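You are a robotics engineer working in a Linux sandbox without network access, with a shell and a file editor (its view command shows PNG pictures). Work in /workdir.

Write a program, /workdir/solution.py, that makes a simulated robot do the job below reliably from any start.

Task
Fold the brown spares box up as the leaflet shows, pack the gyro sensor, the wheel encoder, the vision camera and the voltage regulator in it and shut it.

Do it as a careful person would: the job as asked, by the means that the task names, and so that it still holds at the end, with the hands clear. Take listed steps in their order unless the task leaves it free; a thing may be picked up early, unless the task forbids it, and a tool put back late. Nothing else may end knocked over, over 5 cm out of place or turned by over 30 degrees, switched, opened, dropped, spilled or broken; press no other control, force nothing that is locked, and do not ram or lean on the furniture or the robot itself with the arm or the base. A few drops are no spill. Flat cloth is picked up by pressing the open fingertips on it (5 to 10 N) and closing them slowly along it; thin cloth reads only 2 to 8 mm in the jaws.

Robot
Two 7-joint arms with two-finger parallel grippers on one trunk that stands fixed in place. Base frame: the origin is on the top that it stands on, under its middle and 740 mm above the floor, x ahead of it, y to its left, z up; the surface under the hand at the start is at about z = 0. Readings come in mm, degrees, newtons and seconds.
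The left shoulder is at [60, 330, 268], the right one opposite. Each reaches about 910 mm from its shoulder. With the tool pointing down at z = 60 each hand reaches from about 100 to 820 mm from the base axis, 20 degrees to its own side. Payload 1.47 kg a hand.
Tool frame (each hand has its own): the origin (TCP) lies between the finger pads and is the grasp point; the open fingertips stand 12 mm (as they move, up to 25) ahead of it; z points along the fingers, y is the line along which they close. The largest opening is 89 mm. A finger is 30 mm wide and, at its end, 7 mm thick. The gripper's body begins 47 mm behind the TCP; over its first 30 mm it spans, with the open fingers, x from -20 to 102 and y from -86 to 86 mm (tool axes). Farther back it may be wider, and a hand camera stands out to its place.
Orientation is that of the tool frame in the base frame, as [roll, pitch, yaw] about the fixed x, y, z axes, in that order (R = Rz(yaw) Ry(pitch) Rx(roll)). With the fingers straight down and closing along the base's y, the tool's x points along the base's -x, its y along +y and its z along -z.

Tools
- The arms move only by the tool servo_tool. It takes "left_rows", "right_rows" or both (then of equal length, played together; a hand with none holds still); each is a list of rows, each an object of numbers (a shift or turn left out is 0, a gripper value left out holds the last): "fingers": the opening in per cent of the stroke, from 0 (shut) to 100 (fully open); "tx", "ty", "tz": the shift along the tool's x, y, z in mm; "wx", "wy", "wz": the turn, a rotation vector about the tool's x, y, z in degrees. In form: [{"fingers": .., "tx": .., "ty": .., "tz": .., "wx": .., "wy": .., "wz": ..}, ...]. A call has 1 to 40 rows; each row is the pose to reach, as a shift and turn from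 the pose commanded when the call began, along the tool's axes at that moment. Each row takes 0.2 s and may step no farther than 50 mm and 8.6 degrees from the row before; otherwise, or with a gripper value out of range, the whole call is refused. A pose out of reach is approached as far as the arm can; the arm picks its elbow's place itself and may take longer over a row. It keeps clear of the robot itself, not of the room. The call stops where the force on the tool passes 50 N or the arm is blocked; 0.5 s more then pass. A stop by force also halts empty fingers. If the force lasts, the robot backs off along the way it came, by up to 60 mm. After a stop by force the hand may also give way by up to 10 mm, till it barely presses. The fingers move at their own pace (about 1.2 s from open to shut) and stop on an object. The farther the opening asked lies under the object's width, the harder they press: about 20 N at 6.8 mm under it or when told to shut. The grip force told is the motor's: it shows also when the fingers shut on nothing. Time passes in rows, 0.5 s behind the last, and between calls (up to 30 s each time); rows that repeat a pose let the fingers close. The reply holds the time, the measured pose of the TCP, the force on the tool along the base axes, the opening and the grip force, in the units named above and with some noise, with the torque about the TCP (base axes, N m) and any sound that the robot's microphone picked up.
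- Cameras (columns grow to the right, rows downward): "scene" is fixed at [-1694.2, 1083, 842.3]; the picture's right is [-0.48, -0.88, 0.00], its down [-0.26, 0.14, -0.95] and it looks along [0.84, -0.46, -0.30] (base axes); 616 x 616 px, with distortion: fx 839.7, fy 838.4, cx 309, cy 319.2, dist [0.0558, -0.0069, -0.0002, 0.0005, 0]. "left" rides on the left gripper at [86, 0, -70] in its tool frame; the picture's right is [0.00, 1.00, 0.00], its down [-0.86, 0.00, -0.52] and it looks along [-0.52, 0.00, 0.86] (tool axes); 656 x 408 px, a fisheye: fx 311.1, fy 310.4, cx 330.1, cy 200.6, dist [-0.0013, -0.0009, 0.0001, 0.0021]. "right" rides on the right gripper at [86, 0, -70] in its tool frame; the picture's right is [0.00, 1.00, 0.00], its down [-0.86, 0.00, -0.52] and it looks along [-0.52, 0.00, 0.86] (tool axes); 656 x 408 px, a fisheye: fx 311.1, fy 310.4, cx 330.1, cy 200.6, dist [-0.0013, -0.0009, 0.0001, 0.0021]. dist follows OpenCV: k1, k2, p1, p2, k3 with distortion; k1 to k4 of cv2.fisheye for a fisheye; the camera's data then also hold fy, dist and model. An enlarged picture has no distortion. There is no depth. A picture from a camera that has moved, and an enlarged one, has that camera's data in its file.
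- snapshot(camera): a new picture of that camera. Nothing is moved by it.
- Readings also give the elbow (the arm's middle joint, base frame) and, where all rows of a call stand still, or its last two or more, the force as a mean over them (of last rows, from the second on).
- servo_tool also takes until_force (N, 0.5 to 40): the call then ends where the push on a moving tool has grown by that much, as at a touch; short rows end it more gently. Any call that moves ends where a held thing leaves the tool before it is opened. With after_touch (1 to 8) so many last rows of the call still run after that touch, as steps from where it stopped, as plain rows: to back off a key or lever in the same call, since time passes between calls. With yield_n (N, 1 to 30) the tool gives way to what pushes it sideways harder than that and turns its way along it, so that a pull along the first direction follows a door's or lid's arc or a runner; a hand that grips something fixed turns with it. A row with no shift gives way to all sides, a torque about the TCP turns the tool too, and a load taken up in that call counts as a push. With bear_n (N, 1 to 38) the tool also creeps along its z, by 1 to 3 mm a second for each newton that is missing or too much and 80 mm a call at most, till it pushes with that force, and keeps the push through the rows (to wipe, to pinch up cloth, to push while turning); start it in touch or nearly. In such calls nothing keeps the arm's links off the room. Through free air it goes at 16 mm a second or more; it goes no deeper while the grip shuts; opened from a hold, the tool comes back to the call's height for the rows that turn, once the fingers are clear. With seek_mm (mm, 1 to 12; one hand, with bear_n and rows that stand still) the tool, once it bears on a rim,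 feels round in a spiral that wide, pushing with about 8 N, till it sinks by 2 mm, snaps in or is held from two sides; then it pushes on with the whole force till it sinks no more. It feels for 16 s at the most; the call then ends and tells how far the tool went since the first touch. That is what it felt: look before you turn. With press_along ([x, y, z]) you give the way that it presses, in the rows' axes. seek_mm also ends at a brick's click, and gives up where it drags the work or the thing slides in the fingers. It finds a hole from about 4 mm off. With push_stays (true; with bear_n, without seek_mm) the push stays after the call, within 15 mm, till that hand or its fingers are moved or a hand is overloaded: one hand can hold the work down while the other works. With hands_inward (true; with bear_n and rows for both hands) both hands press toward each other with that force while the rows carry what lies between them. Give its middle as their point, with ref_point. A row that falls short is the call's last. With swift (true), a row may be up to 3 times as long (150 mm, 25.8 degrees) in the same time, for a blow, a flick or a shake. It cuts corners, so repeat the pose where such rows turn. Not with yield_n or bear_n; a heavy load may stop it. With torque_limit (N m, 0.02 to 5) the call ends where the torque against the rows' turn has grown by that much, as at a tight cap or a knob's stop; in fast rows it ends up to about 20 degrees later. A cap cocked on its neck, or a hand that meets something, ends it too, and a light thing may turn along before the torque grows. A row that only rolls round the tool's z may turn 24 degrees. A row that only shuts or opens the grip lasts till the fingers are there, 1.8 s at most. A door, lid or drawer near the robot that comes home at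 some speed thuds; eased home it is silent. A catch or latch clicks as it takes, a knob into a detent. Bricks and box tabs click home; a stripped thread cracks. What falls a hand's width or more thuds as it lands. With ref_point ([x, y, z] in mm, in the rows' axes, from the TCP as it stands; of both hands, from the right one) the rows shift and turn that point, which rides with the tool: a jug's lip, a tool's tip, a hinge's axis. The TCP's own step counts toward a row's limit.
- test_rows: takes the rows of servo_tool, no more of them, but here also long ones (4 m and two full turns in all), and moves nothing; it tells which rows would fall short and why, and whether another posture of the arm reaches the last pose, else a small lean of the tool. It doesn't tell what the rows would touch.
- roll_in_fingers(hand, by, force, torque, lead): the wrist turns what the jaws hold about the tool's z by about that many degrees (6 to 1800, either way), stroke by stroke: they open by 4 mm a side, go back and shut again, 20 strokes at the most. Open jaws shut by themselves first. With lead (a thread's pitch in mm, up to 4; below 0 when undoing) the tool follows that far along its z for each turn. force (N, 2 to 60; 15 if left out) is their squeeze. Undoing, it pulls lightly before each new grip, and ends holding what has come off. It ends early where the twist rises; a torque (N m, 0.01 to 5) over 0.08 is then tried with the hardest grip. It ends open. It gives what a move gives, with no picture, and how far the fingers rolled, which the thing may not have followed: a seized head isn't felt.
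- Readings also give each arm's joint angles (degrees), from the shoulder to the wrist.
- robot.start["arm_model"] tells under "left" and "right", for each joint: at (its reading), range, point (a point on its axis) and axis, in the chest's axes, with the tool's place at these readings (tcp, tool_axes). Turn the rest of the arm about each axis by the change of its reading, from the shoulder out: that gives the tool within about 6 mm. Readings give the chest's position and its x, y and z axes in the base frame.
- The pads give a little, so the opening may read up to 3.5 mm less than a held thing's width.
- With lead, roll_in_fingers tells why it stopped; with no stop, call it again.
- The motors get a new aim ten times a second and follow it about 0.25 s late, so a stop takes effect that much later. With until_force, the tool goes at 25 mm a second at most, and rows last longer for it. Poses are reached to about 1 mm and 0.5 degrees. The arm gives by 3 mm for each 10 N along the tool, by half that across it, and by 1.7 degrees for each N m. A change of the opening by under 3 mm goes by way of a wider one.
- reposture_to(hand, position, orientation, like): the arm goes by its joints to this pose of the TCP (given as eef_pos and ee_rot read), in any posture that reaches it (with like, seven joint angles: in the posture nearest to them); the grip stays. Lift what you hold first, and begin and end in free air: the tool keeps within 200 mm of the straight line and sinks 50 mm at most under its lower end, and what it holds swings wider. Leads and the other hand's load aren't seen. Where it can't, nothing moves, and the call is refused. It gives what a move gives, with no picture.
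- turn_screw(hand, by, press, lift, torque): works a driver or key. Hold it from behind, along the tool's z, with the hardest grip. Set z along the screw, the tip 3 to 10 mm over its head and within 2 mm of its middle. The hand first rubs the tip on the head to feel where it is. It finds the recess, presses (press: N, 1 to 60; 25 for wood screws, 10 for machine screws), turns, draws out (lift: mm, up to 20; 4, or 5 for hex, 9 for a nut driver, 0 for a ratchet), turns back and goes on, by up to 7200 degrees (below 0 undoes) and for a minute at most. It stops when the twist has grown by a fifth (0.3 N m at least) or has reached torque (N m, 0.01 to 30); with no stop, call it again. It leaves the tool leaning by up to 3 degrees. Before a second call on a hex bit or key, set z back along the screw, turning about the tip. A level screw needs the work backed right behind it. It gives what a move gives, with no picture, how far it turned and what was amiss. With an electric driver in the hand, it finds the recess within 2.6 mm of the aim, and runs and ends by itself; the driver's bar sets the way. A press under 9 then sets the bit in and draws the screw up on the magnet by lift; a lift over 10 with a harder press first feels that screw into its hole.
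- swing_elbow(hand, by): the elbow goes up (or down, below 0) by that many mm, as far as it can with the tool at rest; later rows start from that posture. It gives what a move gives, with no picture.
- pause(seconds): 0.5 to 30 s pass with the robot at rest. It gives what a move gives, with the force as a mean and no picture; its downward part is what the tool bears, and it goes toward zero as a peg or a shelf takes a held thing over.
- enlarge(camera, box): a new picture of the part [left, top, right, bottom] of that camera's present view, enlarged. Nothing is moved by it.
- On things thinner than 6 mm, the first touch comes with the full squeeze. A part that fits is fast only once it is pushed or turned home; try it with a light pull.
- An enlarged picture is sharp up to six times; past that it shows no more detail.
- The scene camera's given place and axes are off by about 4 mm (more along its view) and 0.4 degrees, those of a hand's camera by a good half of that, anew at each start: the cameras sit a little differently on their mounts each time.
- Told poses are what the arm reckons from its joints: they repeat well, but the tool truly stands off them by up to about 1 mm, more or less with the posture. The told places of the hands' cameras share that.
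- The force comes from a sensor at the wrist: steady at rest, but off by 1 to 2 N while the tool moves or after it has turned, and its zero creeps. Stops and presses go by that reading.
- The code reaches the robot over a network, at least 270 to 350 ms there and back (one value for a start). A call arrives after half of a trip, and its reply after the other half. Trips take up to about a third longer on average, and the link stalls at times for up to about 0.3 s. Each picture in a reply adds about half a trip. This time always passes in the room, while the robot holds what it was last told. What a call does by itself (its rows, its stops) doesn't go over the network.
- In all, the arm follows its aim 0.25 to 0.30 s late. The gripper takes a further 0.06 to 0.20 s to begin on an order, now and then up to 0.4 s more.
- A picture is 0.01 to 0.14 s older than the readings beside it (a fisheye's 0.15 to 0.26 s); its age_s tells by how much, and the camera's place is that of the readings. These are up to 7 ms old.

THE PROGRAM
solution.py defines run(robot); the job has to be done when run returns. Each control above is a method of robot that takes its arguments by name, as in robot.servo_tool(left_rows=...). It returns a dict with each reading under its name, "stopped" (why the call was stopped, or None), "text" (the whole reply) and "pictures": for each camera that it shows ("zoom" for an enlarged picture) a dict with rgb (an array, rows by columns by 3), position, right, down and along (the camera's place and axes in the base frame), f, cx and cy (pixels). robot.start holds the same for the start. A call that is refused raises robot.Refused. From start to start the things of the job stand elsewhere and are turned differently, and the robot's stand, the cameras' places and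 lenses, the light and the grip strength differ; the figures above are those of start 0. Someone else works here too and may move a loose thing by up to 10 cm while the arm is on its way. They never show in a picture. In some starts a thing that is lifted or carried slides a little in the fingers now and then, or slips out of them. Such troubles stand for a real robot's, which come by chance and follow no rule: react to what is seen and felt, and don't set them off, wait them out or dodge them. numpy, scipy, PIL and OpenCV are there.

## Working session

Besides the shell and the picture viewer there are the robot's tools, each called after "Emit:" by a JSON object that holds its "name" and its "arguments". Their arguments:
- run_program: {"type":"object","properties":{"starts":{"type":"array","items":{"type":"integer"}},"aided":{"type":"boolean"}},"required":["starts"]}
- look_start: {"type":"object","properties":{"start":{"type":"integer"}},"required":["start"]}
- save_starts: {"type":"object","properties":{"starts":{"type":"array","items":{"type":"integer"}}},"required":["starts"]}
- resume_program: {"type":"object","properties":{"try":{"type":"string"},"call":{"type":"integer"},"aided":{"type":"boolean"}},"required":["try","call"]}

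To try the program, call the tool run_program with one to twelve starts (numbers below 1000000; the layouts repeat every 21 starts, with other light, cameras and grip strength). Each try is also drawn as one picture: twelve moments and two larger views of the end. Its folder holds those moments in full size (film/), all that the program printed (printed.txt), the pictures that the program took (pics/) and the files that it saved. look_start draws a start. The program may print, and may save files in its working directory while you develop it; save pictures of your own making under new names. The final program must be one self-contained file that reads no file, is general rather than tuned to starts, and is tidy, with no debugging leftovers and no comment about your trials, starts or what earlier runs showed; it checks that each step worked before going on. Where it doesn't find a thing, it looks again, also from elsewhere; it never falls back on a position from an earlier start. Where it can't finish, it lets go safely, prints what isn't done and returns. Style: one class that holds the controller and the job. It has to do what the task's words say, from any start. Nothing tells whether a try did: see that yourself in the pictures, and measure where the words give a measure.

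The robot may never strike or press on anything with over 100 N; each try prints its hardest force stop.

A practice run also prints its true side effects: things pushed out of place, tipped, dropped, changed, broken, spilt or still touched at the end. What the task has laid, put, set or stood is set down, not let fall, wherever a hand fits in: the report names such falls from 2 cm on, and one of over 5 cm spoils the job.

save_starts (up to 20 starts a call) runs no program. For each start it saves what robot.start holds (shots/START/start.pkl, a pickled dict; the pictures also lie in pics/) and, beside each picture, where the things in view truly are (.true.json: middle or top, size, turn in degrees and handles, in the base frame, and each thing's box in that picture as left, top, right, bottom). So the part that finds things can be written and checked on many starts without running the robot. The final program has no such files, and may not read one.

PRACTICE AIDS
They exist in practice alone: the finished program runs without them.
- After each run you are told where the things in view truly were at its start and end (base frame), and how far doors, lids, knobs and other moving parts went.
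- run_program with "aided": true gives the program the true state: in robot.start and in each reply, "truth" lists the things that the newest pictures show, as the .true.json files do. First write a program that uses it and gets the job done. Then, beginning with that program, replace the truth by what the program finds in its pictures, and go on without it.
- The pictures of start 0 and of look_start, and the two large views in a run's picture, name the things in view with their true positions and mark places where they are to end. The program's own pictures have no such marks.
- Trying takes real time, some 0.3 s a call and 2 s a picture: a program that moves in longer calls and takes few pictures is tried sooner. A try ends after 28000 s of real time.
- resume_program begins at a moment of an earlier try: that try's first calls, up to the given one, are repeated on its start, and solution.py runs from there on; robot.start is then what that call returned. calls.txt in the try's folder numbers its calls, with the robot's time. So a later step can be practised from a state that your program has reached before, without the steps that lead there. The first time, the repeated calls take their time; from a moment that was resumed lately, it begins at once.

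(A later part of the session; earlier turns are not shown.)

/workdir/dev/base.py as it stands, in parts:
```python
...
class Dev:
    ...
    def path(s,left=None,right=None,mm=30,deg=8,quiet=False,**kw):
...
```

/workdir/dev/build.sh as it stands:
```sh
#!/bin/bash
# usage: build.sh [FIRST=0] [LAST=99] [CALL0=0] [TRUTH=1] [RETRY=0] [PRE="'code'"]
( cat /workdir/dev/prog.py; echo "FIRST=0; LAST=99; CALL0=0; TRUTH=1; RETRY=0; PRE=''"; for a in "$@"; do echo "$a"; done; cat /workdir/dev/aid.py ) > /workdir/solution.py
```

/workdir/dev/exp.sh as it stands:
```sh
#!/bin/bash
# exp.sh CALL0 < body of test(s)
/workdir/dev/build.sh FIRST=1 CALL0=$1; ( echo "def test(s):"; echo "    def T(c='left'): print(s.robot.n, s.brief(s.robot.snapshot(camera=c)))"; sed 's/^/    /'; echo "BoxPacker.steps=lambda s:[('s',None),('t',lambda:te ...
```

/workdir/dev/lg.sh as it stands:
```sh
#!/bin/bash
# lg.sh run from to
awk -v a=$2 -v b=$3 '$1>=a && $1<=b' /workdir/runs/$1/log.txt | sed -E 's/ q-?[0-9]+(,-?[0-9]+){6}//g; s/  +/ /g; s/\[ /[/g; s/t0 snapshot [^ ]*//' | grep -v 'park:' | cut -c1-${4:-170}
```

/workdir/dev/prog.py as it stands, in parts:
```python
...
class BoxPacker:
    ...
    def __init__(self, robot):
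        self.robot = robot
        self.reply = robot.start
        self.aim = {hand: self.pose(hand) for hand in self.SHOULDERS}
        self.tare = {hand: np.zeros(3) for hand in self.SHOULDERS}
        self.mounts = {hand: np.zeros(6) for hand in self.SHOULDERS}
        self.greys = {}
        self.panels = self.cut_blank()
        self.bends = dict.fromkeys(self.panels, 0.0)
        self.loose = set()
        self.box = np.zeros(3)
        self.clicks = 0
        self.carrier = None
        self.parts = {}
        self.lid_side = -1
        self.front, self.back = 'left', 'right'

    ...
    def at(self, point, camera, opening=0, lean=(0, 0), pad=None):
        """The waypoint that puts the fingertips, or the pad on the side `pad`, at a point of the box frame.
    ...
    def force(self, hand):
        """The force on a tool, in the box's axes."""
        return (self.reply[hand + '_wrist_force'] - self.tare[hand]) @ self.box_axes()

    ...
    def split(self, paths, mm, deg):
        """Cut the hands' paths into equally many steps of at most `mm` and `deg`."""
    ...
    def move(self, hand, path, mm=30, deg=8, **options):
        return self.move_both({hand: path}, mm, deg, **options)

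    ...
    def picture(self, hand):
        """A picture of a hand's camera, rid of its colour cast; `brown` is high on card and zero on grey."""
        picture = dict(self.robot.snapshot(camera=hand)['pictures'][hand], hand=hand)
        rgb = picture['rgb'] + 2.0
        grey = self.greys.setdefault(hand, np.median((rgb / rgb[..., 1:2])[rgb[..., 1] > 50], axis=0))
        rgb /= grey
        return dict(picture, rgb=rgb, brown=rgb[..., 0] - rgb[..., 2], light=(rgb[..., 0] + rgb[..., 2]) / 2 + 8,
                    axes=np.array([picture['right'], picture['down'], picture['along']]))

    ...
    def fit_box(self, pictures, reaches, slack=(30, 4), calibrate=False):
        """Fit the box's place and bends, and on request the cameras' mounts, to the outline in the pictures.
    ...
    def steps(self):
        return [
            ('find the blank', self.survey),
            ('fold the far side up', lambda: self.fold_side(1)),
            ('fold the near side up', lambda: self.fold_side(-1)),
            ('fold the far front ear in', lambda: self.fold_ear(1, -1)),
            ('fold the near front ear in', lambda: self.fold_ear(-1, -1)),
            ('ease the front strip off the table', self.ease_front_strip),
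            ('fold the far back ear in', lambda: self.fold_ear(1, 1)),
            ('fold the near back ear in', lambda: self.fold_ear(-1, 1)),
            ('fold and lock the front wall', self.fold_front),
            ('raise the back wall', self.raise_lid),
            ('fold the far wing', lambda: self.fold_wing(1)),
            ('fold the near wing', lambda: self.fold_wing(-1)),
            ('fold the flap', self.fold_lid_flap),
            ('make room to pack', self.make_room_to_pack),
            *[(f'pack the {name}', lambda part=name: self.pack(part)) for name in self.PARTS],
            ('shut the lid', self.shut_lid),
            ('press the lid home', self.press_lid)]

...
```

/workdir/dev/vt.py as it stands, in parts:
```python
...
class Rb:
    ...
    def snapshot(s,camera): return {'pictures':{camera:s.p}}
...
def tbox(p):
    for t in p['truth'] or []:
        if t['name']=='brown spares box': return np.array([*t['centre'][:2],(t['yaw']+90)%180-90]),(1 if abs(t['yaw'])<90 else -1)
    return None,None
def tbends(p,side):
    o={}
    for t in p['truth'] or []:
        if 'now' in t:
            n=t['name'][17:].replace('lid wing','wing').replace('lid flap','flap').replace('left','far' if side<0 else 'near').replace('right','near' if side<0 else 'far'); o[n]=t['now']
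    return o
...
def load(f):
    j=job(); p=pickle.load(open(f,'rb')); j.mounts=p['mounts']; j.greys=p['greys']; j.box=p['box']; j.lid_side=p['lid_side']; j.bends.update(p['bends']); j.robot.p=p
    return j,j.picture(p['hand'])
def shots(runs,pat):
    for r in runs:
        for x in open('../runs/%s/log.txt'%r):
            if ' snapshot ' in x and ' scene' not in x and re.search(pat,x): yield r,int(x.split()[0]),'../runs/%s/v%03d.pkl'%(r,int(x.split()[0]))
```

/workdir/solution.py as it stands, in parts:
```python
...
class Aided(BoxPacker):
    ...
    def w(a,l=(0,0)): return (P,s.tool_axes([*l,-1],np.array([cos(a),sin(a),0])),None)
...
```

Emit:
{"name": "run_program", "arguments": {"starts": [0], "aided": true}}

```text
start 0: the program ran to its end; ended at 34 s after 10 calls; force stops 0; side effects: none; picture: runs/081_start0/film.png
truly, at the start (base frame, mm): brown spares box middle [169.0, -136.0, 2.0], turned -180.0 degrees; gyro sensor middle [-3.0, 162.0, 17.0], turned -100.0 degrees; brown spares box inside top [169.0, -138.0, 3.0], turned -180.0 degrees; wheel encoder middle [69.0, 192.0, 17.0], turned -93.0 degrees; vision camera middle [141.0, 162.0, 18.0], turned -86.0 degrees; voltage regulator middle [213.0, 198.0, 17.0], turned -79.0 degrees; leaflet middle [460.0, -101.0, 133.0], turned -76.0 degrees; brown spares box left front ear middle [283.0, -28.0, 2.0], turned to -0.0 degrees (shut 90.0, open 0.0); brown spares box left side middle [284.0, -135.0, 2.0], turned to 0.0 degrees (shut 90.0, open 0.0)
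truly, at the end (base frame, mm): brown spares box middle [169.0, -136.0, 2.0], turned -180.0 degrees; gyro sensor middle [-3.0, 162.0, 17.0], turned -100.0 degrees; brown spares box inside top [169.0, -138.0, 3.0], turned -180.0 degrees; wheel encoder middle [69.0, 192.0, 17.0], turned -93.0 degrees; vision camera middle [141.0, 162.0, 18.0], turned -86.0 degrees; voltage regulator middle [213.0, 198.0, 17.0], turned -79.0 degrees; leaflet middle [460.0, -101.0, 133.0], turned -76.0 degrees; spares board middle [105.0, 180.0, 5.0], turned -90.0 degrees; brown spares box left front ear middle [283.0, -28.0, 2.0], turned to -0.0 degrees (shut 90.0, open 0.0); brown spares box left side middle [284.0, -135.0, 2.0], turned to 0.0 degrees (shut 90.0, open 0.0)
truly, parts that move: brown spares box left front ear turns from 90 (shut) to 0 (open) degrees: -0 at the start, -0 to -0 on the way, -0 at the end; brown spares box left side turns from 90 (shut) to 0 (open) degrees: 0 at the start, 0 to 0 on the way, 0 at the end; brown spares box inner wall turns from 90 (shut) to 0 (open) degrees: 0 at the start, 0 to 0 on the way, 0 at the end
every row is in reach
every row is in reach
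[37.7, -53.3, -23.9, 142.1, -18.9, 88.8, -126.8] 22.5
[-50.2, -46.3, 41.1, 132.0, 12.4, 97.9, 107.6] 33.5
The box is folded, packed and shut.
```

```bash
cd /workdir; cd dev; ./build.sh TRUTH=0 RETRY=1
```

```text
(no output)
```

Emit:
{"name": "run_program", "arguments": {"starts": [153,170,171,174,176,179,169,161], "aided": true}}

```text
start 153: the program ran to its end; ended at 1222 s after 471 calls; force stops 0; side effects: none; picture: runs/082_start153/film.png
truly, at the start (base frame, mm): brown spares box middle [168.0, -157.0, 2.0], turned -3.0 degrees; gyro sensor middle [203.0, -462.0, 17.0], turned 80.0 degrees; brown spares box inside top [168.0, -156.0, 3.0], turned -3.0 degrees; wheel encoder middle [131.0, -493.0, 17.0], turned 87.0 degrees; vision camera middle [59.0, -462.0, 18.0], turned 94.0 degrees; voltage regulator middle [-13.0, -498.0, 17.0], turned 101.0 degrees; brown spares box right back ear middle [287.0, -58.0, 2.0], turned to 0.0 degrees (shut 90.0, open 0.0); brown spares box right lid wing middle [283.0, 46.0, 2.0], turned to 0.0 degrees (shut 90.0, open 0.0); brown spares box right side middle [283.0, -163.0, 2.0], turned to 0.0 degrees (shut 90.0, open 0.0); spares board middle [95.0, -480.0, 5.0], turned 90.0 degrees; brown spares box back wall middle [173.0, -52.0, 2.0], turned to -0.0 degrees (shut 90.0, open 0.0); brown spares box lid middle [178.0, 48.0, 2.0], turned to 0.0 degrees (shut 90.0, open 0.0); brown spares box right front ear middle [277.0, -270.0, 2.0], turned to -0.0 degrees (shut 90.0, open 0.0); brown spares box lid flap middle [182.0, 143.0, 2.0], turned to 0.0 degrees (shut 90.0, open 0.0)
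truly, at the end (base frame, mm): brown spares box middle [199.0, 4.0, 2.0], turned -1.0 degrees; brown spares box right back ear middle [265.0, 82.0, 25.0], turned to 89.5 degrees (shut 90.0, open 0.0); brown spares box wall top middle [198.0, -74.0, 49.0], turned to 82.1 degrees (shut 90.0, open 0.0); brown spares box back wall middle [200.0, 87.0, 25.0], turned to 87.3 degrees (shut 90.0, open 0.0); brown spares box front wall middle [198.0, -78.0, 25.0], turned to 89.4 degrees (shut 90.0, open 0.0); brown spares box inner wall middle [198.0, -70.0, 26.0], turned to 96.9 degrees (shut 90.0, open 0.0); spares board middle [95.0, -480.0, 5.0], turned 90.0 degrees; brown spares box lid flap middle [198.0, -66.0, 30.0], turned to 87.0 degrees (shut 90.0, open 0.0); brown spares box lid middle [199.0, 11.0, 49.0], turned to 92.5 degrees (shut 90.0, open 0.0); brown spares box right lid wing middle [286.0, 7.0, 31.0], turned to 88.6 degrees (shut 90.0, open 0.0); brown spares box right side middle [291.0, 3.0, 25.0], turned to 89.2 degrees (shut 90.0, open 0.0)
truly, parts that move: brown spares box right back ear turns from 90 (shut) to 0 (open) degrees: 0 at the start, -31.7 to 166.5 on the way, 89.5 at the end; brown spares box right lid wing turns from 90 (shut) to 0 (open) degrees: 0 at the start, 0 to 94.7 on the way, 88.6 at the end; brown spares box right side turns from 90 (shut) to 0 (open) degrees: 0 at the start, 0 to 147.9 on the way, 89.2 at the end; brown spares box back wall turns from 90 (shut) to 0 (open) degrees: -0 at the start, -0.6 to 88.8 on the way, 87.3 at the end; brown spares box lid turns from 90 (shut) to 0 (open) degrees: 0 at the start, -2.5 to 92.5 on the way, 92.5 at the end; brown spares box right front ear turns from 90 (shut) to 0 (open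) degrees: -0 at the start, -31.7 to 164.7 on the way, 89.6 at the end; brown spares box lid flap turns from 90 (shut) to 0 (open) degrees: 0 at the start, -29 to 117.5 on the way, 87 at the end; brown spares box inner wall turns from 90 (shut) to 0 (open) degrees: 0 at the start, 0 to 107.6 on the way, 96.9 at the end
  !! call 179 fold the far back ear in: the ear has sprung back [1296, 1159, 762, 157]
Could not fold the far back ear in: the ear has sprung back.
The box is folded, packed and shut.

start 170: the program ran to its end; ended at 1129 s after 424 calls; force stops 0; side effects: none; picture: runs/082_start170/film.png
truly, at the start (base frame, mm): brown spares box middle [84.0, -167.0, 2.0], turned -176.0 degrees; gyro sensor middle [-3.0, 162.0, 17.0], turned -100.0 degrees; brown spares box inside top [84.0, -168.0, 3.0], turned -176.0 degrees; wheel encoder middle [69.0, 192.0, 17.0], turned -93.0 degrees; vision camera middle [141.0, 162.0, 18.0], turned -86.0 degrees; voltage regulator middle [213.0, 198.0, 17.0], turned -79.0 degrees; leaflet middle [494.0, -123.0, 133.0], turned -72.0 degrees; brown spares box left front ear middle [192.0, -52.0, 2.0], turned to -0.0 degrees (shut 90.0, open 0.0); brown spares box left side middle [199.0, -159.0, 2.0], turned to 0.0 degrees (shut 90.0, open 0.0); spares board middle [105.0, 180.0, 5.0], turned -90.0 degrees; brown spares box inner wall middle [73.0, -8.0, 2.0], turned to 0.0 degrees (shut 90.0, open 0.0); brown spares box wall top middle [75.0, -35.0, 2.0], turned to -0.0 degrees (shut 90.0, open 0.0); brown spares box front wall middle [77.0, -62.0, 2.0], turned to -0.0 degrees (shut 90.0, open 0.0)
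truly, at the end (base frame, mm): brown spares box middle [197.0, -4.0, 2.0], turned -180.0 degrees; gyro sensor middle [237.0, -37.0, 11.0], turned -90.0 degrees; wheel encoder middle [159.0, -42.0, 11.0], turned -88.0 degrees; vision camera middle [237.0, 29.0, 12.0], turned -89.0 degrees; voltage regulator middle [159.0, 23.0, 11.0], turned 91.0 degrees; leaflet middle [494.0, -123.0, 133.0], turned -72.0 degrees; brown spares box left back ear middle [263.0, -82.0, 25.0], turned to 89.5 degrees (shut 90.0, open 0.0); brown spares box wall top middle [197.0, 74.0, 49.0], turned to 80.5 degrees (shut 90.0, open 0.0); brown spares box left front ear middle [259.0, 75.0, 25.0], turned to 89.6 degrees (shut 90.0, open 0.0); brown spares box back wall middle [198.0, -87.0, 25.0], turned to 87.3 degrees (shut 90.0, open 0.0); spares board middle [105.0, 180.0, 5.0], turned -90.0 degrees; brown spares box front wall middle [197.0, 78.0, 25.0], turned to 89.5 degrees (shut 90.0, open 0.0); brown spares box inner wall middle [197.0, 70.0, 27.0], turned to 98.5 degrees (shut 90.0, open 0.0); brown spares box lid flap middle [197.0, 66.0, 30.0], turned to 87.0 degrees (shut 90.0, open 0.0); brown spares box right back ear middle [133.0, -83.0, 25.0], turned to 89.5 degrees (shut 90.0, open 0.0); brown spares box lid middle [197.0, -11.0, 49.0], turned to 92.5 degrees (shut 90.0, open 0.0)
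truly, parts that move: brown spares box left front ear turns from 90 (shut) to 0 (open) degrees: -0 at the start, -32.7 to 165.2 on the way, 89.6 at the end; brown spares box left side turns from 90 (shut) to 0 (open) degrees: 0 at the start, 0 to 148.2 on the way, 89.2 at the end; brown spares box inner wall turns from 90 (shut) to 0 (open) degrees: 0 at the start, 0 to 106.9 on the way, 98.5 at the end; brown spares box wall top turns from 90 (shut) to 0 (open) degrees: -0 at the start, -0 to 97.2 on the way, 80.5 at the end; brown spares box front wall turns from 90 (shut) to 0 (open) degrees: -0 at the start, -0 to 90.6 on the way, 89.5 at the end; brown spares box left lid wing turns from 90 (shut) to 0 (open) degrees: 0 at the start, 0 to 94.5 on the way, 88.8 at the end; brown spares box left back ear turns from 90 (shut) to 0 (open) degrees: 0 at the start, -32.7 to 166.2 on the way, 89.5 at the end; brown spares box lid turns from 90 (shut) to 0 (open) degrees: 0 at the start, -2 to 92.5 on the way, 92.5 at the end
The box is folded, packed and shut.

start 171: the program ran to its end; ended at 1140 s after 433 calls; force stops 0; side effects: none; picture: runs/082_start171/film.png
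truly, at the start (base frame, mm): brown spares box middle [96.0, -153.0, 2.0], turned -9.0 degrees; gyro sensor middle [203.0, -462.0, 17.0], turned 80.0 degrees; brown spares box inside top [97.0, -151.0, 3.0], turned -9.0 degrees; wheel encoder middle [131.0, -492.0, 17.0], turned 87.0 degrees; vision camera middle [59.0, -462.0, 18.0], turned 94.0 degrees; voltage regulator middle [-13.0, -498.0, 17.0], turned 101.0 degrees; brown spares box right back ear middle [226.0, -67.0, 2.0], turned to 0.0 degrees (shut 90.0, open 0.0); brown spares box right lid wing middle [232.0, 37.0, 2.0], turned to 0.0 degrees (shut 90.0, open 0.0); brown spares box right side middle [210.0, -171.0, 2.0], turned to 0.0 degrees (shut 90.0, open 0.0); brown spares box back wall middle [112.0, -49.0, 2.0], turned to -0.0 degrees (shut 90.0, open 0.0); spares board middle [95.0, -480.0, 5.0], turned 90.0 degrees; brown spares box lid middle [128.0, 50.0, 2.0], turned to 0.0 degrees (shut 90.0, open 0.0); brown spares box right front ear middle [193.0, -277.0, 2.0], turned to -0.0 degrees (shut 90.0, open 0.0); brown spares box lid flap middle [142.0, 144.0, 2.0], turned to 0.0 degrees (shut 90.0, open 0.0)
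truly, at the end (base frame, mm): brown spares box middle [200.0, 5.0, 2.0], turned 0.0 degrees; brown spares box right back ear middle [266.0, 83.0, 25.0], turned to 89.5 degrees (shut 90.0, open 0.0); brown spares box wall top middle [199.0, -74.0, 49.0], turned to 81.3 degrees (shut 90.0, open 0.0); brown spares box back wall middle [200.0, 88.0, 25.0], turned to 87.3 degrees (shut 90.0, open 0.0); brown spares box front wall middle [199.0, -77.0, 25.0], turned to 89.4 degrees (shut 90.0, open 0.0); spares board middle [95.0, -480.0, 5.0], turned 90.0 degrees; brown spares box inner wall middle [199.0, -70.0, 26.0], turned to 97.7 degrees (shut 90.0, open 0.0); brown spares box lid flap middle [199.0, -65.0, 30.0], turned to 87.0 degrees (shut 90.0, open 0.0); brown spares box lid middle [200.0, 12.0, 49.0], turned to 92.5 degrees (shut 90.0, open 0.0); brown spares box right lid wing middle [287.0, 8.0, 31.0], turned to 88.5 degrees (shut 90.0, open 0.0); brown spares box right side middle [292.0, 4.0, 25.0], turned to 89.2 degrees (shut 90.0, open 0.0)
truly, parts that move: brown spares box right back ear turns from 90 (shut) to 0 (open) degrees: 0 at the start, -29.4 to 166.6 on the way, 89.5 at the end; brown spares box right lid wing turns from 90 (shut) to 0 (open) degrees: 0 at the start, 0 to 95.5 on the way, 88.5 at the end; brown spares box right side turns from 90 (shut) to 0 (open) degrees: 0 at the start, 0 to 147.3 on the way, 89.2 at the end; brown spares box back wall turns from 90 (shut) to 0 (open) degrees: -0 at the start, -0.2 to 90.4 on the way, 87.3 at the end; brown spares box lid turns from 90 (shut) to 0 (open) degrees: 0 at the start, -2.4 to 92.5 on the way, 92.5 at the end; brown spares box right front ear turns from 90 (shut) to 0 (open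) degrees: -0 at the start, -29.5 to 162.5 on the way, 89.6 at the end; brown spares box lid flap turns from 90 (shut) to 0 (open) degrees: 0 at the start, -26.1 to 117.8 on the way, 87 at the end; brown spares box wall top turns from 90 (shut) to 0 (open) degrees: -0 at the start, -0 to 97.4 on the way, 81.3 at the end
The box is folded, packed and shut.

start 174: the program ran to its end; ended at 1116 s after 426 calls; force stops 0; side effects: none; picture: runs/082_start174/film.png
truly, at the start (base frame, mm): brown spares box middle [168.0, -157.0, 2.0], turned -3.0 degrees; gyro sensor middle [203.0, -462.0, 17.0], turned 80.0 degrees; brown spares box inside top [168.0, -156.0, 3.0], turned -3.0 degrees; wheel encoder middle [131.0, -493.0, 17.0], turned 87.0 degrees; vision camera middle [59.0, -462.0, 18.0], turned 94.0 degrees; voltage regulator middle [-13.0, -498.0, 17.0], turned 101.0 degrees; brown spares box right back ear middle [287.0, -58.0, 2.0], turned to 0.0 degrees (shut 90.0, open 0.0); brown spares box right lid wing middle [283.0, 46.0, 2.0], turned to 0.0 degrees (shut 90.0, open 0.0); brown spares box right side middle [283.0, -163.0, 2.0], turned to 0.0 degrees (shut 90.0, open 0.0); brown spares box back wall middle [173.0, -52.0, 2.0], turned to -0.0 degrees (shut 90.0, open 0.0); spares board middle [95.0, -480.0, 5.0], turned 90.0 degrees; brown spares box lid middle [178.0, 48.0, 2.0], turned to 0.0 degrees (shut 90.0, open 0.0); brown spares box right front ear middle [277.0, -270.0, 2.0], turned to -0.0 degrees (shut 90.0, open 0.0); brown spares box lid flap middle [182.0, 143.0, 2.0], turned to 0.0 degrees (shut 90.0, open 0.0); brown spares box front wall middle [162.0, -263.0, 2.0], turned to -0.0 degrees (shut 90.0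, open 0.0); brown spares box wall top middle [161.0, -289.0, 2.0], turned to -0.0 degrees (shut 90.0, open 0.0)
truly, at the end (base frame, mm): brown spares box middle [199.0, 5.0, 2.0], turned 0.0 degrees; brown spares box right back ear middle [265.0, 83.0, 25.0], turned to 89.5 degrees (shut 90.0, open 0.0); brown spares box wall top middle [199.0, -73.0, 49.0], turned to 82.0 degrees (shut 90.0, open 0.0); brown spares box back wall middle [200.0, 88.0, 25.0], turned to 87.3 degrees (shut 90.0, open 0.0); brown spares box front wall middle [199.0, -77.0, 25.0], turned to 89.4 degrees (shut 90.0, open 0.0); brown spares box inner wall middle [199.0, -70.0, 26.0], turned to 97.0 degrees (shut 90.0, open 0.0); brown spares box lid flap middle [199.0, -65.0, 30.0], turned to 87.1 degrees (shut 90.0, open 0.0); spares board middle [95.0, -480.0, 5.0], turned 90.0 degrees; brown spares box lid middle [199.0, 12.0, 49.0], turned to 92.4 degrees (shut 90.0, open 0.0); brown spares box right lid wing middle [287.0, 8.0, 31.0], turned to 88.5 degrees (shut 90.0, open 0.0); brown spares box right side middle [291.0, 4.0, 25.0], turned to 89.1 degrees (shut 90.0, open 0.0)
truly, parts that move: brown spares box right back ear turns from 90 (shut) to 0 (open) degrees: 0 at the start, -30.3 to 164.8 on the way, 89.5 at the end; brown spares box right lid wing turns from 90 (shut) to 0 (open) degrees: 0 at the start, 0 to 94.8 on the way, 88.5 at the end; brown spares box right side turns from 90 (shut) to 0 (open) degrees: 0 at the start, 0 to 147.4 on the way, 89.1 at the end; brown spares box back wall turns from 90 (shut) to 0 (open) degrees: -0 at the start, -0.3 to 89.5 on the way, 87.3 at the end; brown spares box lid turns from 90 (shut) to 0 (open) degrees: 0 at the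 start, -2.3 to 92.4 on the way, 92.4 at the end; brown spares box right front ear turns from 90 (shut) to 0 (open) degrees: -0 at the start, -30.4 to 164 on the way, 89.6 at the end; brown spares box lid flap turns from 90 (shut) to 0 (open) degrees: 0 at the start, -28 to 118.3 on the way, 87.1 at the end; brown spares box front wall turns from 90 (shut) to 0 (open) degrees: -0 at the start, -0 to 90.6 on the way, 89.4 at the end
The box is folded, packed and shut.

start 176: the program ran to its end; ended at 1133 s after 438 calls; force stops 0; side effects: none; picture: runs/082_start176/film.png
truly, at the start (base frame, mm): brown spares box middle [173.0, -165.0, 2.0], turned 2.0 degrees; gyro sensor middle [203.0, -462.0, 17.0], turned 80.0 degrees; brown spares box inside top [173.0, -163.0, 3.0], turned 2.0 degrees; wheel encoder middle [131.0, -492.0, 17.0], turned 87.0 degrees; vision camera middle [59.0, -462.0, 18.0], turned 94.0 degrees; voltage regulator middle [-13.0, -498.0, 17.0], turned 101.0 degrees; brown spares box right back ear middle [284.0, -56.0, 2.0], turned to 0.0 degrees (shut 90.0, open 0.0); brown spares box right side middle [288.0, -160.0, 2.0], turned to 0.0 degrees (shut 90.0, open 0.0); brown spares box right lid wing middle [270.0, 47.0, 2.0], turned to 0.0 degrees (shut 90.0, open 0.0); brown spares box right front ear middle [292.0, -268.0, 2.0], turned to -0.0 degrees (shut 90.0, open 0.0); brown spares box back wall middle [169.0, -59.0, 2.0], turned to -0.0 degrees (shut 90.0, open 0.0); spares board middle [95.0, -480.0, 5.0], turned 90.0 degrees; brown spares box lid middle [165.0, 40.0, 2.0], turned to 0.0 degrees (shut 90.0, open 0.0); brown spares box front wall middle [177.0, -270.0, 2.0], turned to -0.0 degrees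 (shut 90.0, open 0.0); brown spares box wall top middle [178.0, -297.0, 2.0], turned to -0.0 degrees (shut 90.0, open 0.0); brown spares box lid flap middle [162.0, 136.0, 2.0], turned to 0.0 degrees (shut 90.0, open 0.0)
truly, at the end (base frame, mm): brown spares box middle [199.0, 4.0, 2.0], turned -1.0 degrees; brown spares box right back ear middle [265.0, 82.0, 25.0], turned to 89.5 degrees (shut 90.0, open 0.0); brown spares box wall top middle [198.0, -74.0, 49.0], turned to 82.7 degrees (shut 90.0, open 0.0); brown spares box back wall middle [200.0, 87.0, 25.0], turned to 87.3 degrees (shut 90.0, open 0.0); brown spares box front wall middle [198.0, -78.0, 25.0], turned to 89.4 degrees (shut 90.0, open 0.0); spares board middle [95.0, -480.0, 5.0], turned 90.0 degrees; brown spares box inner wall middle [198.0, -71.0, 26.0], turned to 96.4 degrees (shut 90.0, open 0.0); brown spares box lid flap middle [198.0, -66.0, 30.0], turned to 87.0 degrees (shut 90.0, open 0.0); brown spares box lid middle [199.0, 11.0, 49.0], turned to 92.6 degrees (shut 90.0, open 0.0); brown spares box right lid wing middle [286.0, 7.0, 31.0], turned to 89.1 degrees (shut 90.0, open 0.0); brown spares box right side middle [290.0, 3.0, 25.0], turned to 89.2 degrees (shut 90.0, open 0.0)
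truly, parts that move: brown spares box right back ear turns from 90 (shut) to 0 (open) degrees: 0 at the start, -30.2 to 166.1 on the way, 89.5 at the end; brown spares box right side turns from 90 (shut) to 0 (open) degrees: 0 at the start, 0 to 147.5 on the way, 89.2 at the end; brown spares box right lid wing turns from 90 (shut) to 0 (open) degrees: 0 at the start, 0 to 95.4 on the way, 89.1 at the end; brown spares box right front ear turns from 90 (shut) to 0 (open) degrees: -0 at the start, -30.3 to 164.3 on the way, 89.6 at the end; brown spares box back wall turns from 90 (shut) to 0 (open) degrees: -0 at the start, -0.2 to 90.3 on the way, 87.3 at the end; brown spares box lid turns from 90 (shut) to 0 (open) degrees: 0 at the start, -2 to 92.6 on the way, 92.6 at the end; brown spares box front wall turns from 90 (shut) to 0 (open) degrees: -0 at the start, -0 to 90.6 on the way, 89.4 at the end; brown spares box wall top turns from 90 (shut) to 0 (open) degrees: -0 at the start, -0 to 97.8 on the way, 82.7 at the end
The box is folded, packed and shut.

start 179: the program ran to its end; ended at 1110 s after 426 calls; force stops 0; side effects: none; picture: runs/082_start179/film.png
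truly, at the start (base frame, mm): brown spares box middle [114.0, -157.0, 2.0], turned 6.0 degrees; gyro sensor middle [203.0, -462.0, 17.0], turned 80.0 degrees; brown spares box inside top [113.0, -155.0, 3.0], turned 6.0 degrees; wheel encoder middle [131.0, -492.0, 17.0], turned 87.0 degrees; vision camera middle [59.0, -462.0, 18.0], turned 94.0 degrees; voltage regulator middle [-13.0, -498.0, 17.0], turned 101.0 degrees; brown spares box right back ear middle [218.0, -41.0, 2.0], turned to 0.0 degrees (shut 90.0, open 0.0); brown spares box right side middle [228.0, -145.0, 2.0], turned to 0.0 degrees (shut 90.0, open 0.0); brown spares box right lid wing middle [198.0, 61.0, 2.0], turned to 0.0 degrees (shut 90.0, open 0.0); brown spares box right front ear middle [239.0, -252.0, 2.0], turned to -0.0 degrees (shut 90.0, open 0.0); brown spares box back wall middle [103.0, -52.0, 2.0], turned to -0.0 degrees (shut 90.0, open 0.0); spares board middle [95.0, -480.0, 5.0], turned 90.0 degrees; brown spares box lid middle [93.0, 48.0, 2.0], turned to 0.0 degrees (shut 90.0, open 0.0)
truly, at the end (base frame, mm): brown spares box middle [198.0, 5.0, 2.0], turned -1.0 degrees; brown spares box right back ear middle [265.0, 82.0, 25.0], turned to 89.5 degrees (shut 90.0, open 0.0); brown spares box wall top middle [197.0, -74.0, 49.0], turned to 82.2 degrees (shut 90.0, open 0.0); brown spares box back wall middle [199.0, 87.0, 25.0], turned to 87.3 degrees (shut 90.0, open 0.0); brown spares box front wall middle [197.0, -77.0, 25.0], turned to 89.4 degrees (shut 90.0, open 0.0); brown spares box inner wall middle [197.0, -70.0, 26.0], turned to 96.8 degrees (shut 90.0, open 0.0); brown spares box lid flap middle [197.0, -66.0, 30.0], turned to 87.1 degrees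 (shut 90.0, open 0.0); spares board middle [95.0, -480.0, 5.0], turned 90.0 degrees; brown spares box lid middle [198.0, 12.0, 49.0], turned to 92.5 degrees (shut 90.0, open 0.0); brown spares box right lid wing middle [286.0, 8.0, 31.0], turned to 88.4 degrees (shut 90.0, open 0.0); brown spares box right side middle [290.0, 3.0, 25.0], turned to 89.1 degrees (shut 90.0, open 0.0)
truly, parts that move: brown spares box right back ear turns from 90 (shut) to 0 (open) degrees: 0 at the start, -29.2 to 166.9 on the way, 89.5 at the end; brown spares box right side turns from 90 (shut) to 0 (open) degrees: 0 at the start, 0 to 147.1 on the way, 89.1 at the end; brown spares box right lid wing turns from 90 (shut) to 0 (open) degrees: 0 at the start, 0 to 95 on the way, 88.4 at the end; brown spares box right front ear turns from 90 (shut) to 0 (open) degrees: -0 at the start, -29.2 to 163.4 on the way, 89.6 at the end; brown spares box back wall turns from 90 (shut) to 0 (open) degrees: -0 at the start, -0.2 to 89.1 on the way, 87.3 at the end; brown spares box lid turns from 90 (shut) to 0 (open) degrees: 0 at the start, -2.2 to 92.5 on the way, 92.5 at the end; brown spares box inner wall turns from 90 (shut) to 0 (open) degrees: 0 at the start, 0 to 107.9 on the way, 96.8 at the end; brown spares box wall top turns from 90 (shut) to 0 (open) degrees: -0 at the start, -0 to 97.8 on the way, 82.2 at the end
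The box is folded, packed and shut.

start 169: the program ran to its end; ended at 1105 s after 422 calls; force stops 0; side effects: none; picture: runs/082_start169/film.png
truly, at the start (base frame, mm): brown spares box middle [94.0, -148.0, 2.0], turned -176.0 degrees; gyro sensor middle [-3.0, 162.0, 17.0], turned -100.0 degrees; brown spares box inside top [94.0, -150.0, 3.0], turned -176.0 degrees; wheel encoder middle [69.0, 192.0, 17.0], turned -93.0 degrees; vision camera middle [141.0, 162.0, 18.0], turned -86.0 degrees; voltage regulator middle [213.0, 198.0, 17.0], turned -79.0 degrees; leaflet middle [426.0, -144.0, 133.0], turned -88.0 degrees; brown spares box left front ear middle [201.0, -33.0, 2.0], turned to -0.0 degrees (shut 90.0, open 0.0); brown spares box left side middle [209.0, -140.0, 2.0], turned to 0.0 degrees (shut 90.0, open 0.0); brown spares box wall top middle [85.0, -16.0, 2.0], turned to -0.0 degrees (shut 90.0, open 0.0); brown spares box inner wall middle [83.0, 10.0, 2.0], turned to 0.0 degrees (shut 90.0, open 0.0); brown spares box front wall middle [87.0, -43.0, 2.0], turned to -0.0 degrees (shut 90.0, open 0.0); brown spares box left back ear middle [216.0, -244.0, 2.0], turned to 0.0 degrees (shut 90.0, open 0.0); spares board middle [105.0, 180.0, 5.0], turned -90.0 degrees
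truly, at the end (base frame, mm): brown spares box middle [195.0, -2.0, 2.0], turned -179.0 degrees; gyro sensor middle [235.0, -34.0, 11.0], turned -89.0 degrees; wheel encoder middle [157.0, -41.0, 11.0], turned -87.0 degrees; vision camera middle [234.0, 25.0, 12.0], turned -90.0 degrees; voltage regulator middle [155.0, 25.0, 11.0], turned 91.0 degrees; leaflet middle [440.0, -142.0, 133.0], turned -86.0 degrees; brown spares box wall top middle [194.0, 77.0, 49.0], turned to 81.4 degrees (shut 90.0, open 0.0); brown spares box left back ear middle [262.0, -79.0, 25.0], turned to 89.5 degrees (shut 90.0, open 0.0); brown spares box left front ear middle [257.0, 78.0, 25.0], turned to 89.6 degrees (shut 90.0, open 0.0); brown spares box back wall middle [197.0, -85.0, 25.0], turned to 87.3 degrees (shut 90.0, open 0.0); spares board middle [105.0, 180.0, 5.0], turned -90.0 degrees; brown spares box front wall middle [194.0, 80.0, 25.0], turned to 89.4 degrees (shut 90.0, open 0.0); brown spares box inner wall middle [194.0, 73.0, 26.0], turned to 97.7 degrees (shut 90.0, open 0.0); brown spares box lid flap middle [194.0, 68.0, 30.0], turned to 87.0 degrees (shut 90.0, open 0.0); brown spares box right back ear middle [132.0, -82.0, 25.0], turned to 89.5 degrees (shut 90.0, open 0.0); brown spares box lid middle [196.0, -9.0, 49.0], turned to 92.6 degrees (shut 90.0, open 0.0)
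truly, parts that move: brown spares box left front ear turns from 90 (shut) to 0 (open) degrees: -0 at the start, -32.6 to 163.5 on the way, 89.6 at the end; brown spares box left side turns from 90 (shut) to 0 (open) degrees: 0 at the start, 0 to 148 on the way, 89.2 at the end; brown spares box wall top turns from 90 (shut) to 0 (open) degrees: -0 at the start, -0 to 96.9 on the way, 81.4 at the end; brown spares box inner wall turns from 90 (shut) to 0 (open) degrees: 0 at the start, 0 to 108.4 on the way, 97.7 at the end; brown spares box front wall turns from 90 (shut) to 0 (open) degrees: -0 at the start, -0 to 90.6 on the way, 89.4 at the end; brown spares box left back ear turns from 90 (shut) to 0 (open) degrees: 0 at the start, -32.6 to 166.3 on the way, 89.5 at the end; brown spares box left lid wing turns from 90 (shut) to 0 (open) degrees: 0 at the start, -0.1 to 94.8 on the way, 89.1 at the end; brown spares box lid turns from 90 (shut) to 0 (open) degrees: 0 at the start, -2.5 to 92.6 on the way, 92.6 at the end
The box is folded, packed and shut.

start 161: the program ran to its end; ended at 1056 s after 411 calls; force stops 0; side effects: none; picture: runs/082_start161/film.png
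truly, at the start (base frame, mm): brown spares box middle [78.0, -153.0, 2.0], turned -171.0 degrees; gyro sensor middle [-3.0, 162.0, 17.0], turned -100.0 degrees; brown spares box inside top [78.0, -154.0, 3.0], turned -171.0 degrees; wheel encoder middle [69.0, 192.0, 17.0], turned -93.0 degrees; vision camera middle [141.0, 162.0, 18.0], turned -86.0 degrees; voltage regulator middle [213.0, 198.0, 17.0], turned -79.0 degrees; leaflet middle [478.0, -93.0, 133.0], turned -81.0 degrees; brown spares box left front ear middle [175.0, -29.0, 2.0], turned to -0.0 degrees (shut 90.0, open 0.0); brown spares box left side middle [192.0, -135.0, 2.0], turned to 0.0 degrees (shut 90.0, open 0.0)
truly, at the end (base frame, mm): brown spares box middle [198.0, -5.0, 2.0], turned -179.0 degrees; gyro sensor middle [236.0, -39.0, 11.0], turned -89.0 degrees; wheel encoder middle [159.0, -43.0, 11.0], turned -87.0 degrees; vision camera middle [237.0, 23.0, 12.0], turned -89.0 degrees; voltage regulator middle [156.0, 23.0, 11.0], turned 91.0 degrees; leaflet middle [478.0, -93.0, 133.0], turned -81.0 degrees; brown spares box left back ear middle [265.0, -82.0, 25.0], turned to 89.5 degrees (shut 90.0, open 0.0); brown spares box wall top middle [198.0, 74.0, 49.0], turned to 83.0 degrees (shut 90.0, open 0.0); brown spares box left front ear middle [260.0, 74.0, 25.0], turned to 89.6 degrees (shut 90.0, open 0.0); brown spares box back wall middle [199.0, -87.0, 25.0], turned to 87.3 degrees (shut 90.0, open 0.0); spares board middle [105.0, 180.0, 5.0], turned -90.0 degrees; brown spares box front wall middle [198.0, 77.0, 25.0], turned to 89.4 degrees (shut 90.0, open 0.0); brown spares box inner wall middle [198.0, 70.0, 26.0], turned to 96.1 degrees (shut 90.0, open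 0.0); brown spares box right back ear middle [134.0, -84.0, 25.0], turned to 89.5 degrees (shut 90.0, open 0.0); brown spares box lid middle [198.0, -12.0, 49.0], turned to 92.5 degrees (shut 90.0, open 0.0); brown spares box left lid wing middle [286.0, -8.0, 31.0], turned to 89.1 degrees (shut 90.0, open 0.0)
truly, parts that move: brown spares box left front ear turns from 90 (shut) to 0 (open) degrees: -0 at the start, -33.8 to 163.4 on the way, 89.6 at the end; brown spares box left side turns from 90 (shut) to 0 (open) degrees: 0 at the start, 0 to 148.3 on the way, 89.2 at the end; brown spares box left lid wing turns from 90 (shut) to 0 (open) degrees: 0 at the start, 0 to 95.1 on the way, 89.1 at the end; brown spares box left back ear turns from 90 (shut) to 0 (open) degrees: 0 at the start, -33.7 to 167.4 on the way, 89.5 at the end; brown spares box lid turns from 90 (shut) to 0 (open) degrees: 0 at the start, -2.5 to 92.5 on the way, 92.5 at the end; brown spares box lid flap turns from 90 (shut) to 0 (open) degrees: 0 at the start, -29.4 to 117.4 on the way, 87 at the end; brown spares box back wall turns from 90 (shut) to 0 (open) degrees: -0 at the start, -0.4 to 90.2 on the way, 87.3 at the end; brown spares box right lid wing turns from 90 (shut) to 0 (open) degrees: 0 at the start, -0.1 to 95.2 on the way, 88 at the end
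The box is folded, packed and shut.
```

```bash
cd /workdir/dev; cp prog.py prog_082.py; cat > /tmp/t.py <<'EOF'
from vt import *
import os,collections
runs=[os.path.basename(r) for r in sorted(glob.glob('../runs/07[378]_*')+glob.glob('../runs/082_*'))]
D=collections.defaultdict(list); G=collections.defaultdict(list)
for r in runs:
    for l in open('../runs/%s/log.txt'%r):
        if ' snapshot ' in l: w=re.sub(r':\d+|picture:\d+/','',l.split()[3])
        m=re.search(r'FIT met ([\d.]+) err \[(.*?)\]',l)
        if m and not (r=='073_start136' and int(l.split()[0])>230): D[w[:44]].append((float(m[1]),np.abs(np.array(m[2].split(),float)).max()))
        m=re.search(r'GAUGE (.*) (-?\d+)',l)
        if m: G[m[1]].append(int(m[2]))
for k,v in D.items(): v=np.array(v); print(k,len(v),np.sort(v[:,0])[:3]*100,np.sort(v[:,1])[-3:])
for k,v in G.items(): print(k,sorted(v)[:4],sorted(v)[-4:])
for r in runs[-8:]+runs[:4]:
    o=[]
    for _,n,f in shots([r],'fold_front|raise_lid|make_room|press_lid'):
        p=pickle.load(open(f,'rb')); b=tbends(p,p['lid_side'])
        if b.get('wall top',0)>60: o.append(b['wall top'])
    print(r,o)
EOF
python3 - < /tmp/t.py
```

```text
find_box/survey 34 [34. 37. 38.] [6.5 7.2 8.1]
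survey 30 [76. 80. 81.] [1.3 1.3 1.4]
locate/drag_blank/fold_side 66 [58. 77. 77.] [2.4 2.4 4.1]
locate/fold_side 120 [60. 64. 66.] [2.5 2.6 3.6]
inspect/fold_side 60 [84. 86. 86.] [1.7 1.7 1.7]
locate/pinch/pinch_side/carry_by_far_side/fo 30 [59. 64. 65.] [1.4 1.4 1.5]
locate/pinch/pinch_side/fold_ear 123 [72. 75. 76.] [3.1 3.6 4.5]
inspect/fold_ear 121 [76. 79. 80.] [1.9 1.9 2. ]
locate/hold_for_front/ease_front_strip 35 [60. 62. 67.] [1.7 1.8 1.9]
inspect/ease_front_strip 30 [91. 93. 93.] [1.3 1.3 1.7]
locate/pinch/pinch_side/carry_by_far_side/ho 31 [70. 73. 79.] [1.7 1.7 2.2]
locate/hold_for_front/fold_front 28 [38. 50. 62.] [1.9 2.3 3.2]
inspect/fold_front 29 [90. 90. 92.] [1.7 2.  2.3]
locate/pinch/hold_front_wall/raise_lid 29 [77. 79. 79.] [1.5 1.5 2.5]
inspect/raise_lid 29 [79. 81. 82.] [1.8 1.9 2.6]
locate/fold_wing 58 [60. 63. 63.] [2.9 3.  3.1]
inspect/fold_wing 58 [74. 76. 77.] [2.3 2.8 2.8]
inspect/fold_lid_flap 29 [82. 82. 84.] [1.5 1.9 2.3]
inspect/make_room_to_pack 29 [97. 98. 98.] [1.8 1.9 2.2]
locate/carry_part/pack 111 [51. 60. 60.] [ 4.5  7.6 14.5]
locate/pinch/hold_front_wall/shut_lid 27 [95. 96. 96.] [2.  2.2 2.4]
inspect/shut_lid 27 [77. 79. 79.] [1.4 1.5 1.6]
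inspect/press_lid 27 [77. 79. 80.] [1.6 1.6 1.8]
inspect/hold_for_front/ease_front_strip 25 [92. 92. 92.] [1.5 1.6 2.1]
inspect/hold_for_front/fold_front 18 [72. 90. 92.] [1.3 1.6 1.9]
find_box/find_again 12 [70. 86. 87.] [1.1 1.2 1.2]
inspect/find_again 12 [73. 94. 96.] [0.9 0.9 1.2]
inspect/hold_for_front/roll_front/fold_front 8 [93. 93. 94.] [1.  1.5 1.8]
locate/hold_for_front/roll_front/fold_front 8 [43. 61. 67.] [1.1 1.4 1.4]
far front ear [88, 88, 88, 89] [91, 91, 92, 92]
near front ear [88, 88, 88, 89] [93, 94, 94, 94]
far back ear [-13, 88, 89, 90] [93, 94, 94, 94]
near back ear [88, 88, 89, 89] [92, 92, 92, 92]
lid [90, 91, 91, 91] [91, 91, 91, 92]
082_start153 [82.5, 82.5, 82.4, 82.4, 82.1]
082_start161 [83.9, 83.9, 83.8, 83.5, 83.0]
082_start169 [81.5, 81.5, 81.7, 81.5, 81.4]
082_start170 [80.7, 80.7, 80.7, 80.6, 80.5]
082_start171 [81.5, 81.5, 81.6, 81.5, 81.3]
082_start174 [82.2, 82.2, 82.4, 82.2, 82.0]
082_start176 [83.5, 83.5, 83.4, 83.0, 82.7]
082_start179 [83.0, 83.0, 82.9, 82.6, 82.2]
073_start126 [81.6, 81.6, 81.8, 81.8, 81.6]
073_start129 [83.9, 83.9, 83.9, 83.5, 83.3]
073_start131 [81.4, 81.4, 81.7, 81.6, 81.6]
073_start133 [83.1, 83.1, 83.1, 83.1, 82.8]
```

```bash
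cd /workdir/dev; ./lg.sh 082_start170 225 245 110 | grep -E 'squeeze|lock_front'; cat > /tmp/t.py <<'EOF'
from vt import *
import os,collections
runs=[os.path.basename(r) for r in sorted(glob.glob('../runs/07[78]_*')+glob.glob('../runs/082_*'))]
D=collections.defaultdict(list)
for r,n,f in shots(runs,r'locate'):
    j,p=load(f); b,_=tbox(p)
    if b is None or 'drag' in p['where']: continue
    w=re.sub(r':\d+|picture:\d+/locate:\d+/','',p['where'])[:30]; o=[np.abs(j.box-b).max()]
    for s in (0.15,0.4,3):
        j,p=load(f); j.loose={k for k,v in j.bends.items() if v and not ('ear' in k and v>50)}
        if j.bends['front wall']>80: j.loose&={'back wall','lid','flap','far wing','near wing'}
        m=j.fit_box([p],np.geomspace(6,2,4),(s,4)); o.append(np.abs(j.box-b).max())
    D[w].append(o)
for k,v in D.items(): v=np.array(v); print(k,len(v),'mean',v.mean(0)*10,'max',v.max(0))
EOF
(timeout 560 python3 - < /tmp/t.py)
```

```text
226 t608 squeeze_front:835/fold_front:797 l [0.3 -76.3 11.3] F[1.4 -5.6 2. ] w16.4 g16
227 t612 squeeze_front:835/fold_front:797 l [0.2 -79.6 10.9] F[0.3 -3.4 1. ] w9.2 g26
230 t623 squeeze_front:841/fold_front:797 l [0.1 -87. 10.3] F[-0.1 -1.3 1.9] w34.0 g0 ['heard: click, click']
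231 t625 squeeze_front:842/fold_front:797 l [-0.4 -80. 70.2] F[-0.2 -0.6 -0.2] w34.4 g0
232 t627 lock_front:848/fold_front:798 l [0.3 -75.2 69.8] F[-0.3 -0.2 -0.4] w0.0 g20
233 t630 lock_front:849/fold_front:798 l [0.2 -73.9 49.2] F[-2.4 -3.6 13.6] w0.0 g20
234 t632 rise:226/lock_front:850/fold_front:798 l [-0.3 -75.8 69.7] F[-0.3 -0. 0.1] w0.0 g21
```

```bash
cd /workdir/dev; sed -i 's/^for r,n,f in shots(runs,/for r,n,f in shots(runs[::2],/' /tmp/t.py; cp /tmp/t.py /tmp/t2.py; (OMP_NUM_THREADS=1 OPENBLAS_NUM_THREADS=1 nohup python3 - < /tmp/t2.py > /tmp/slack.txt 2>&1 &) ; ./exp.sh 232 <<'EOF'
h='left'
def A(w):
    o=[t['now'] for t in s.robot.snapshot(camera='right')['truth'] if t['name'][17:] in('wall top','inner wall','front wall')]
    print(w,s.force(h),sorted(o))
def P(v,z,n,u=0):
    s.move(h,[s.at((u,v,58),0)]); s.move(h,[s.at((u,v,z),0)]+s.WAIT*n,mm=3); A('  in %s'%((v,z,n),)); s.move(h,[s.at((u,v,58),0)]+s.WAIT,mm=3); A('out')
A('start'); P(-75,43,1); P(-75,43,1); P(-75,43,12); P(-73,41,1); P(-73,41,12); P(-73,41,40); P(-72,39,12)
s.robot.pause(seconds=30); A('later')
EOF
```

```text
(no output)
```

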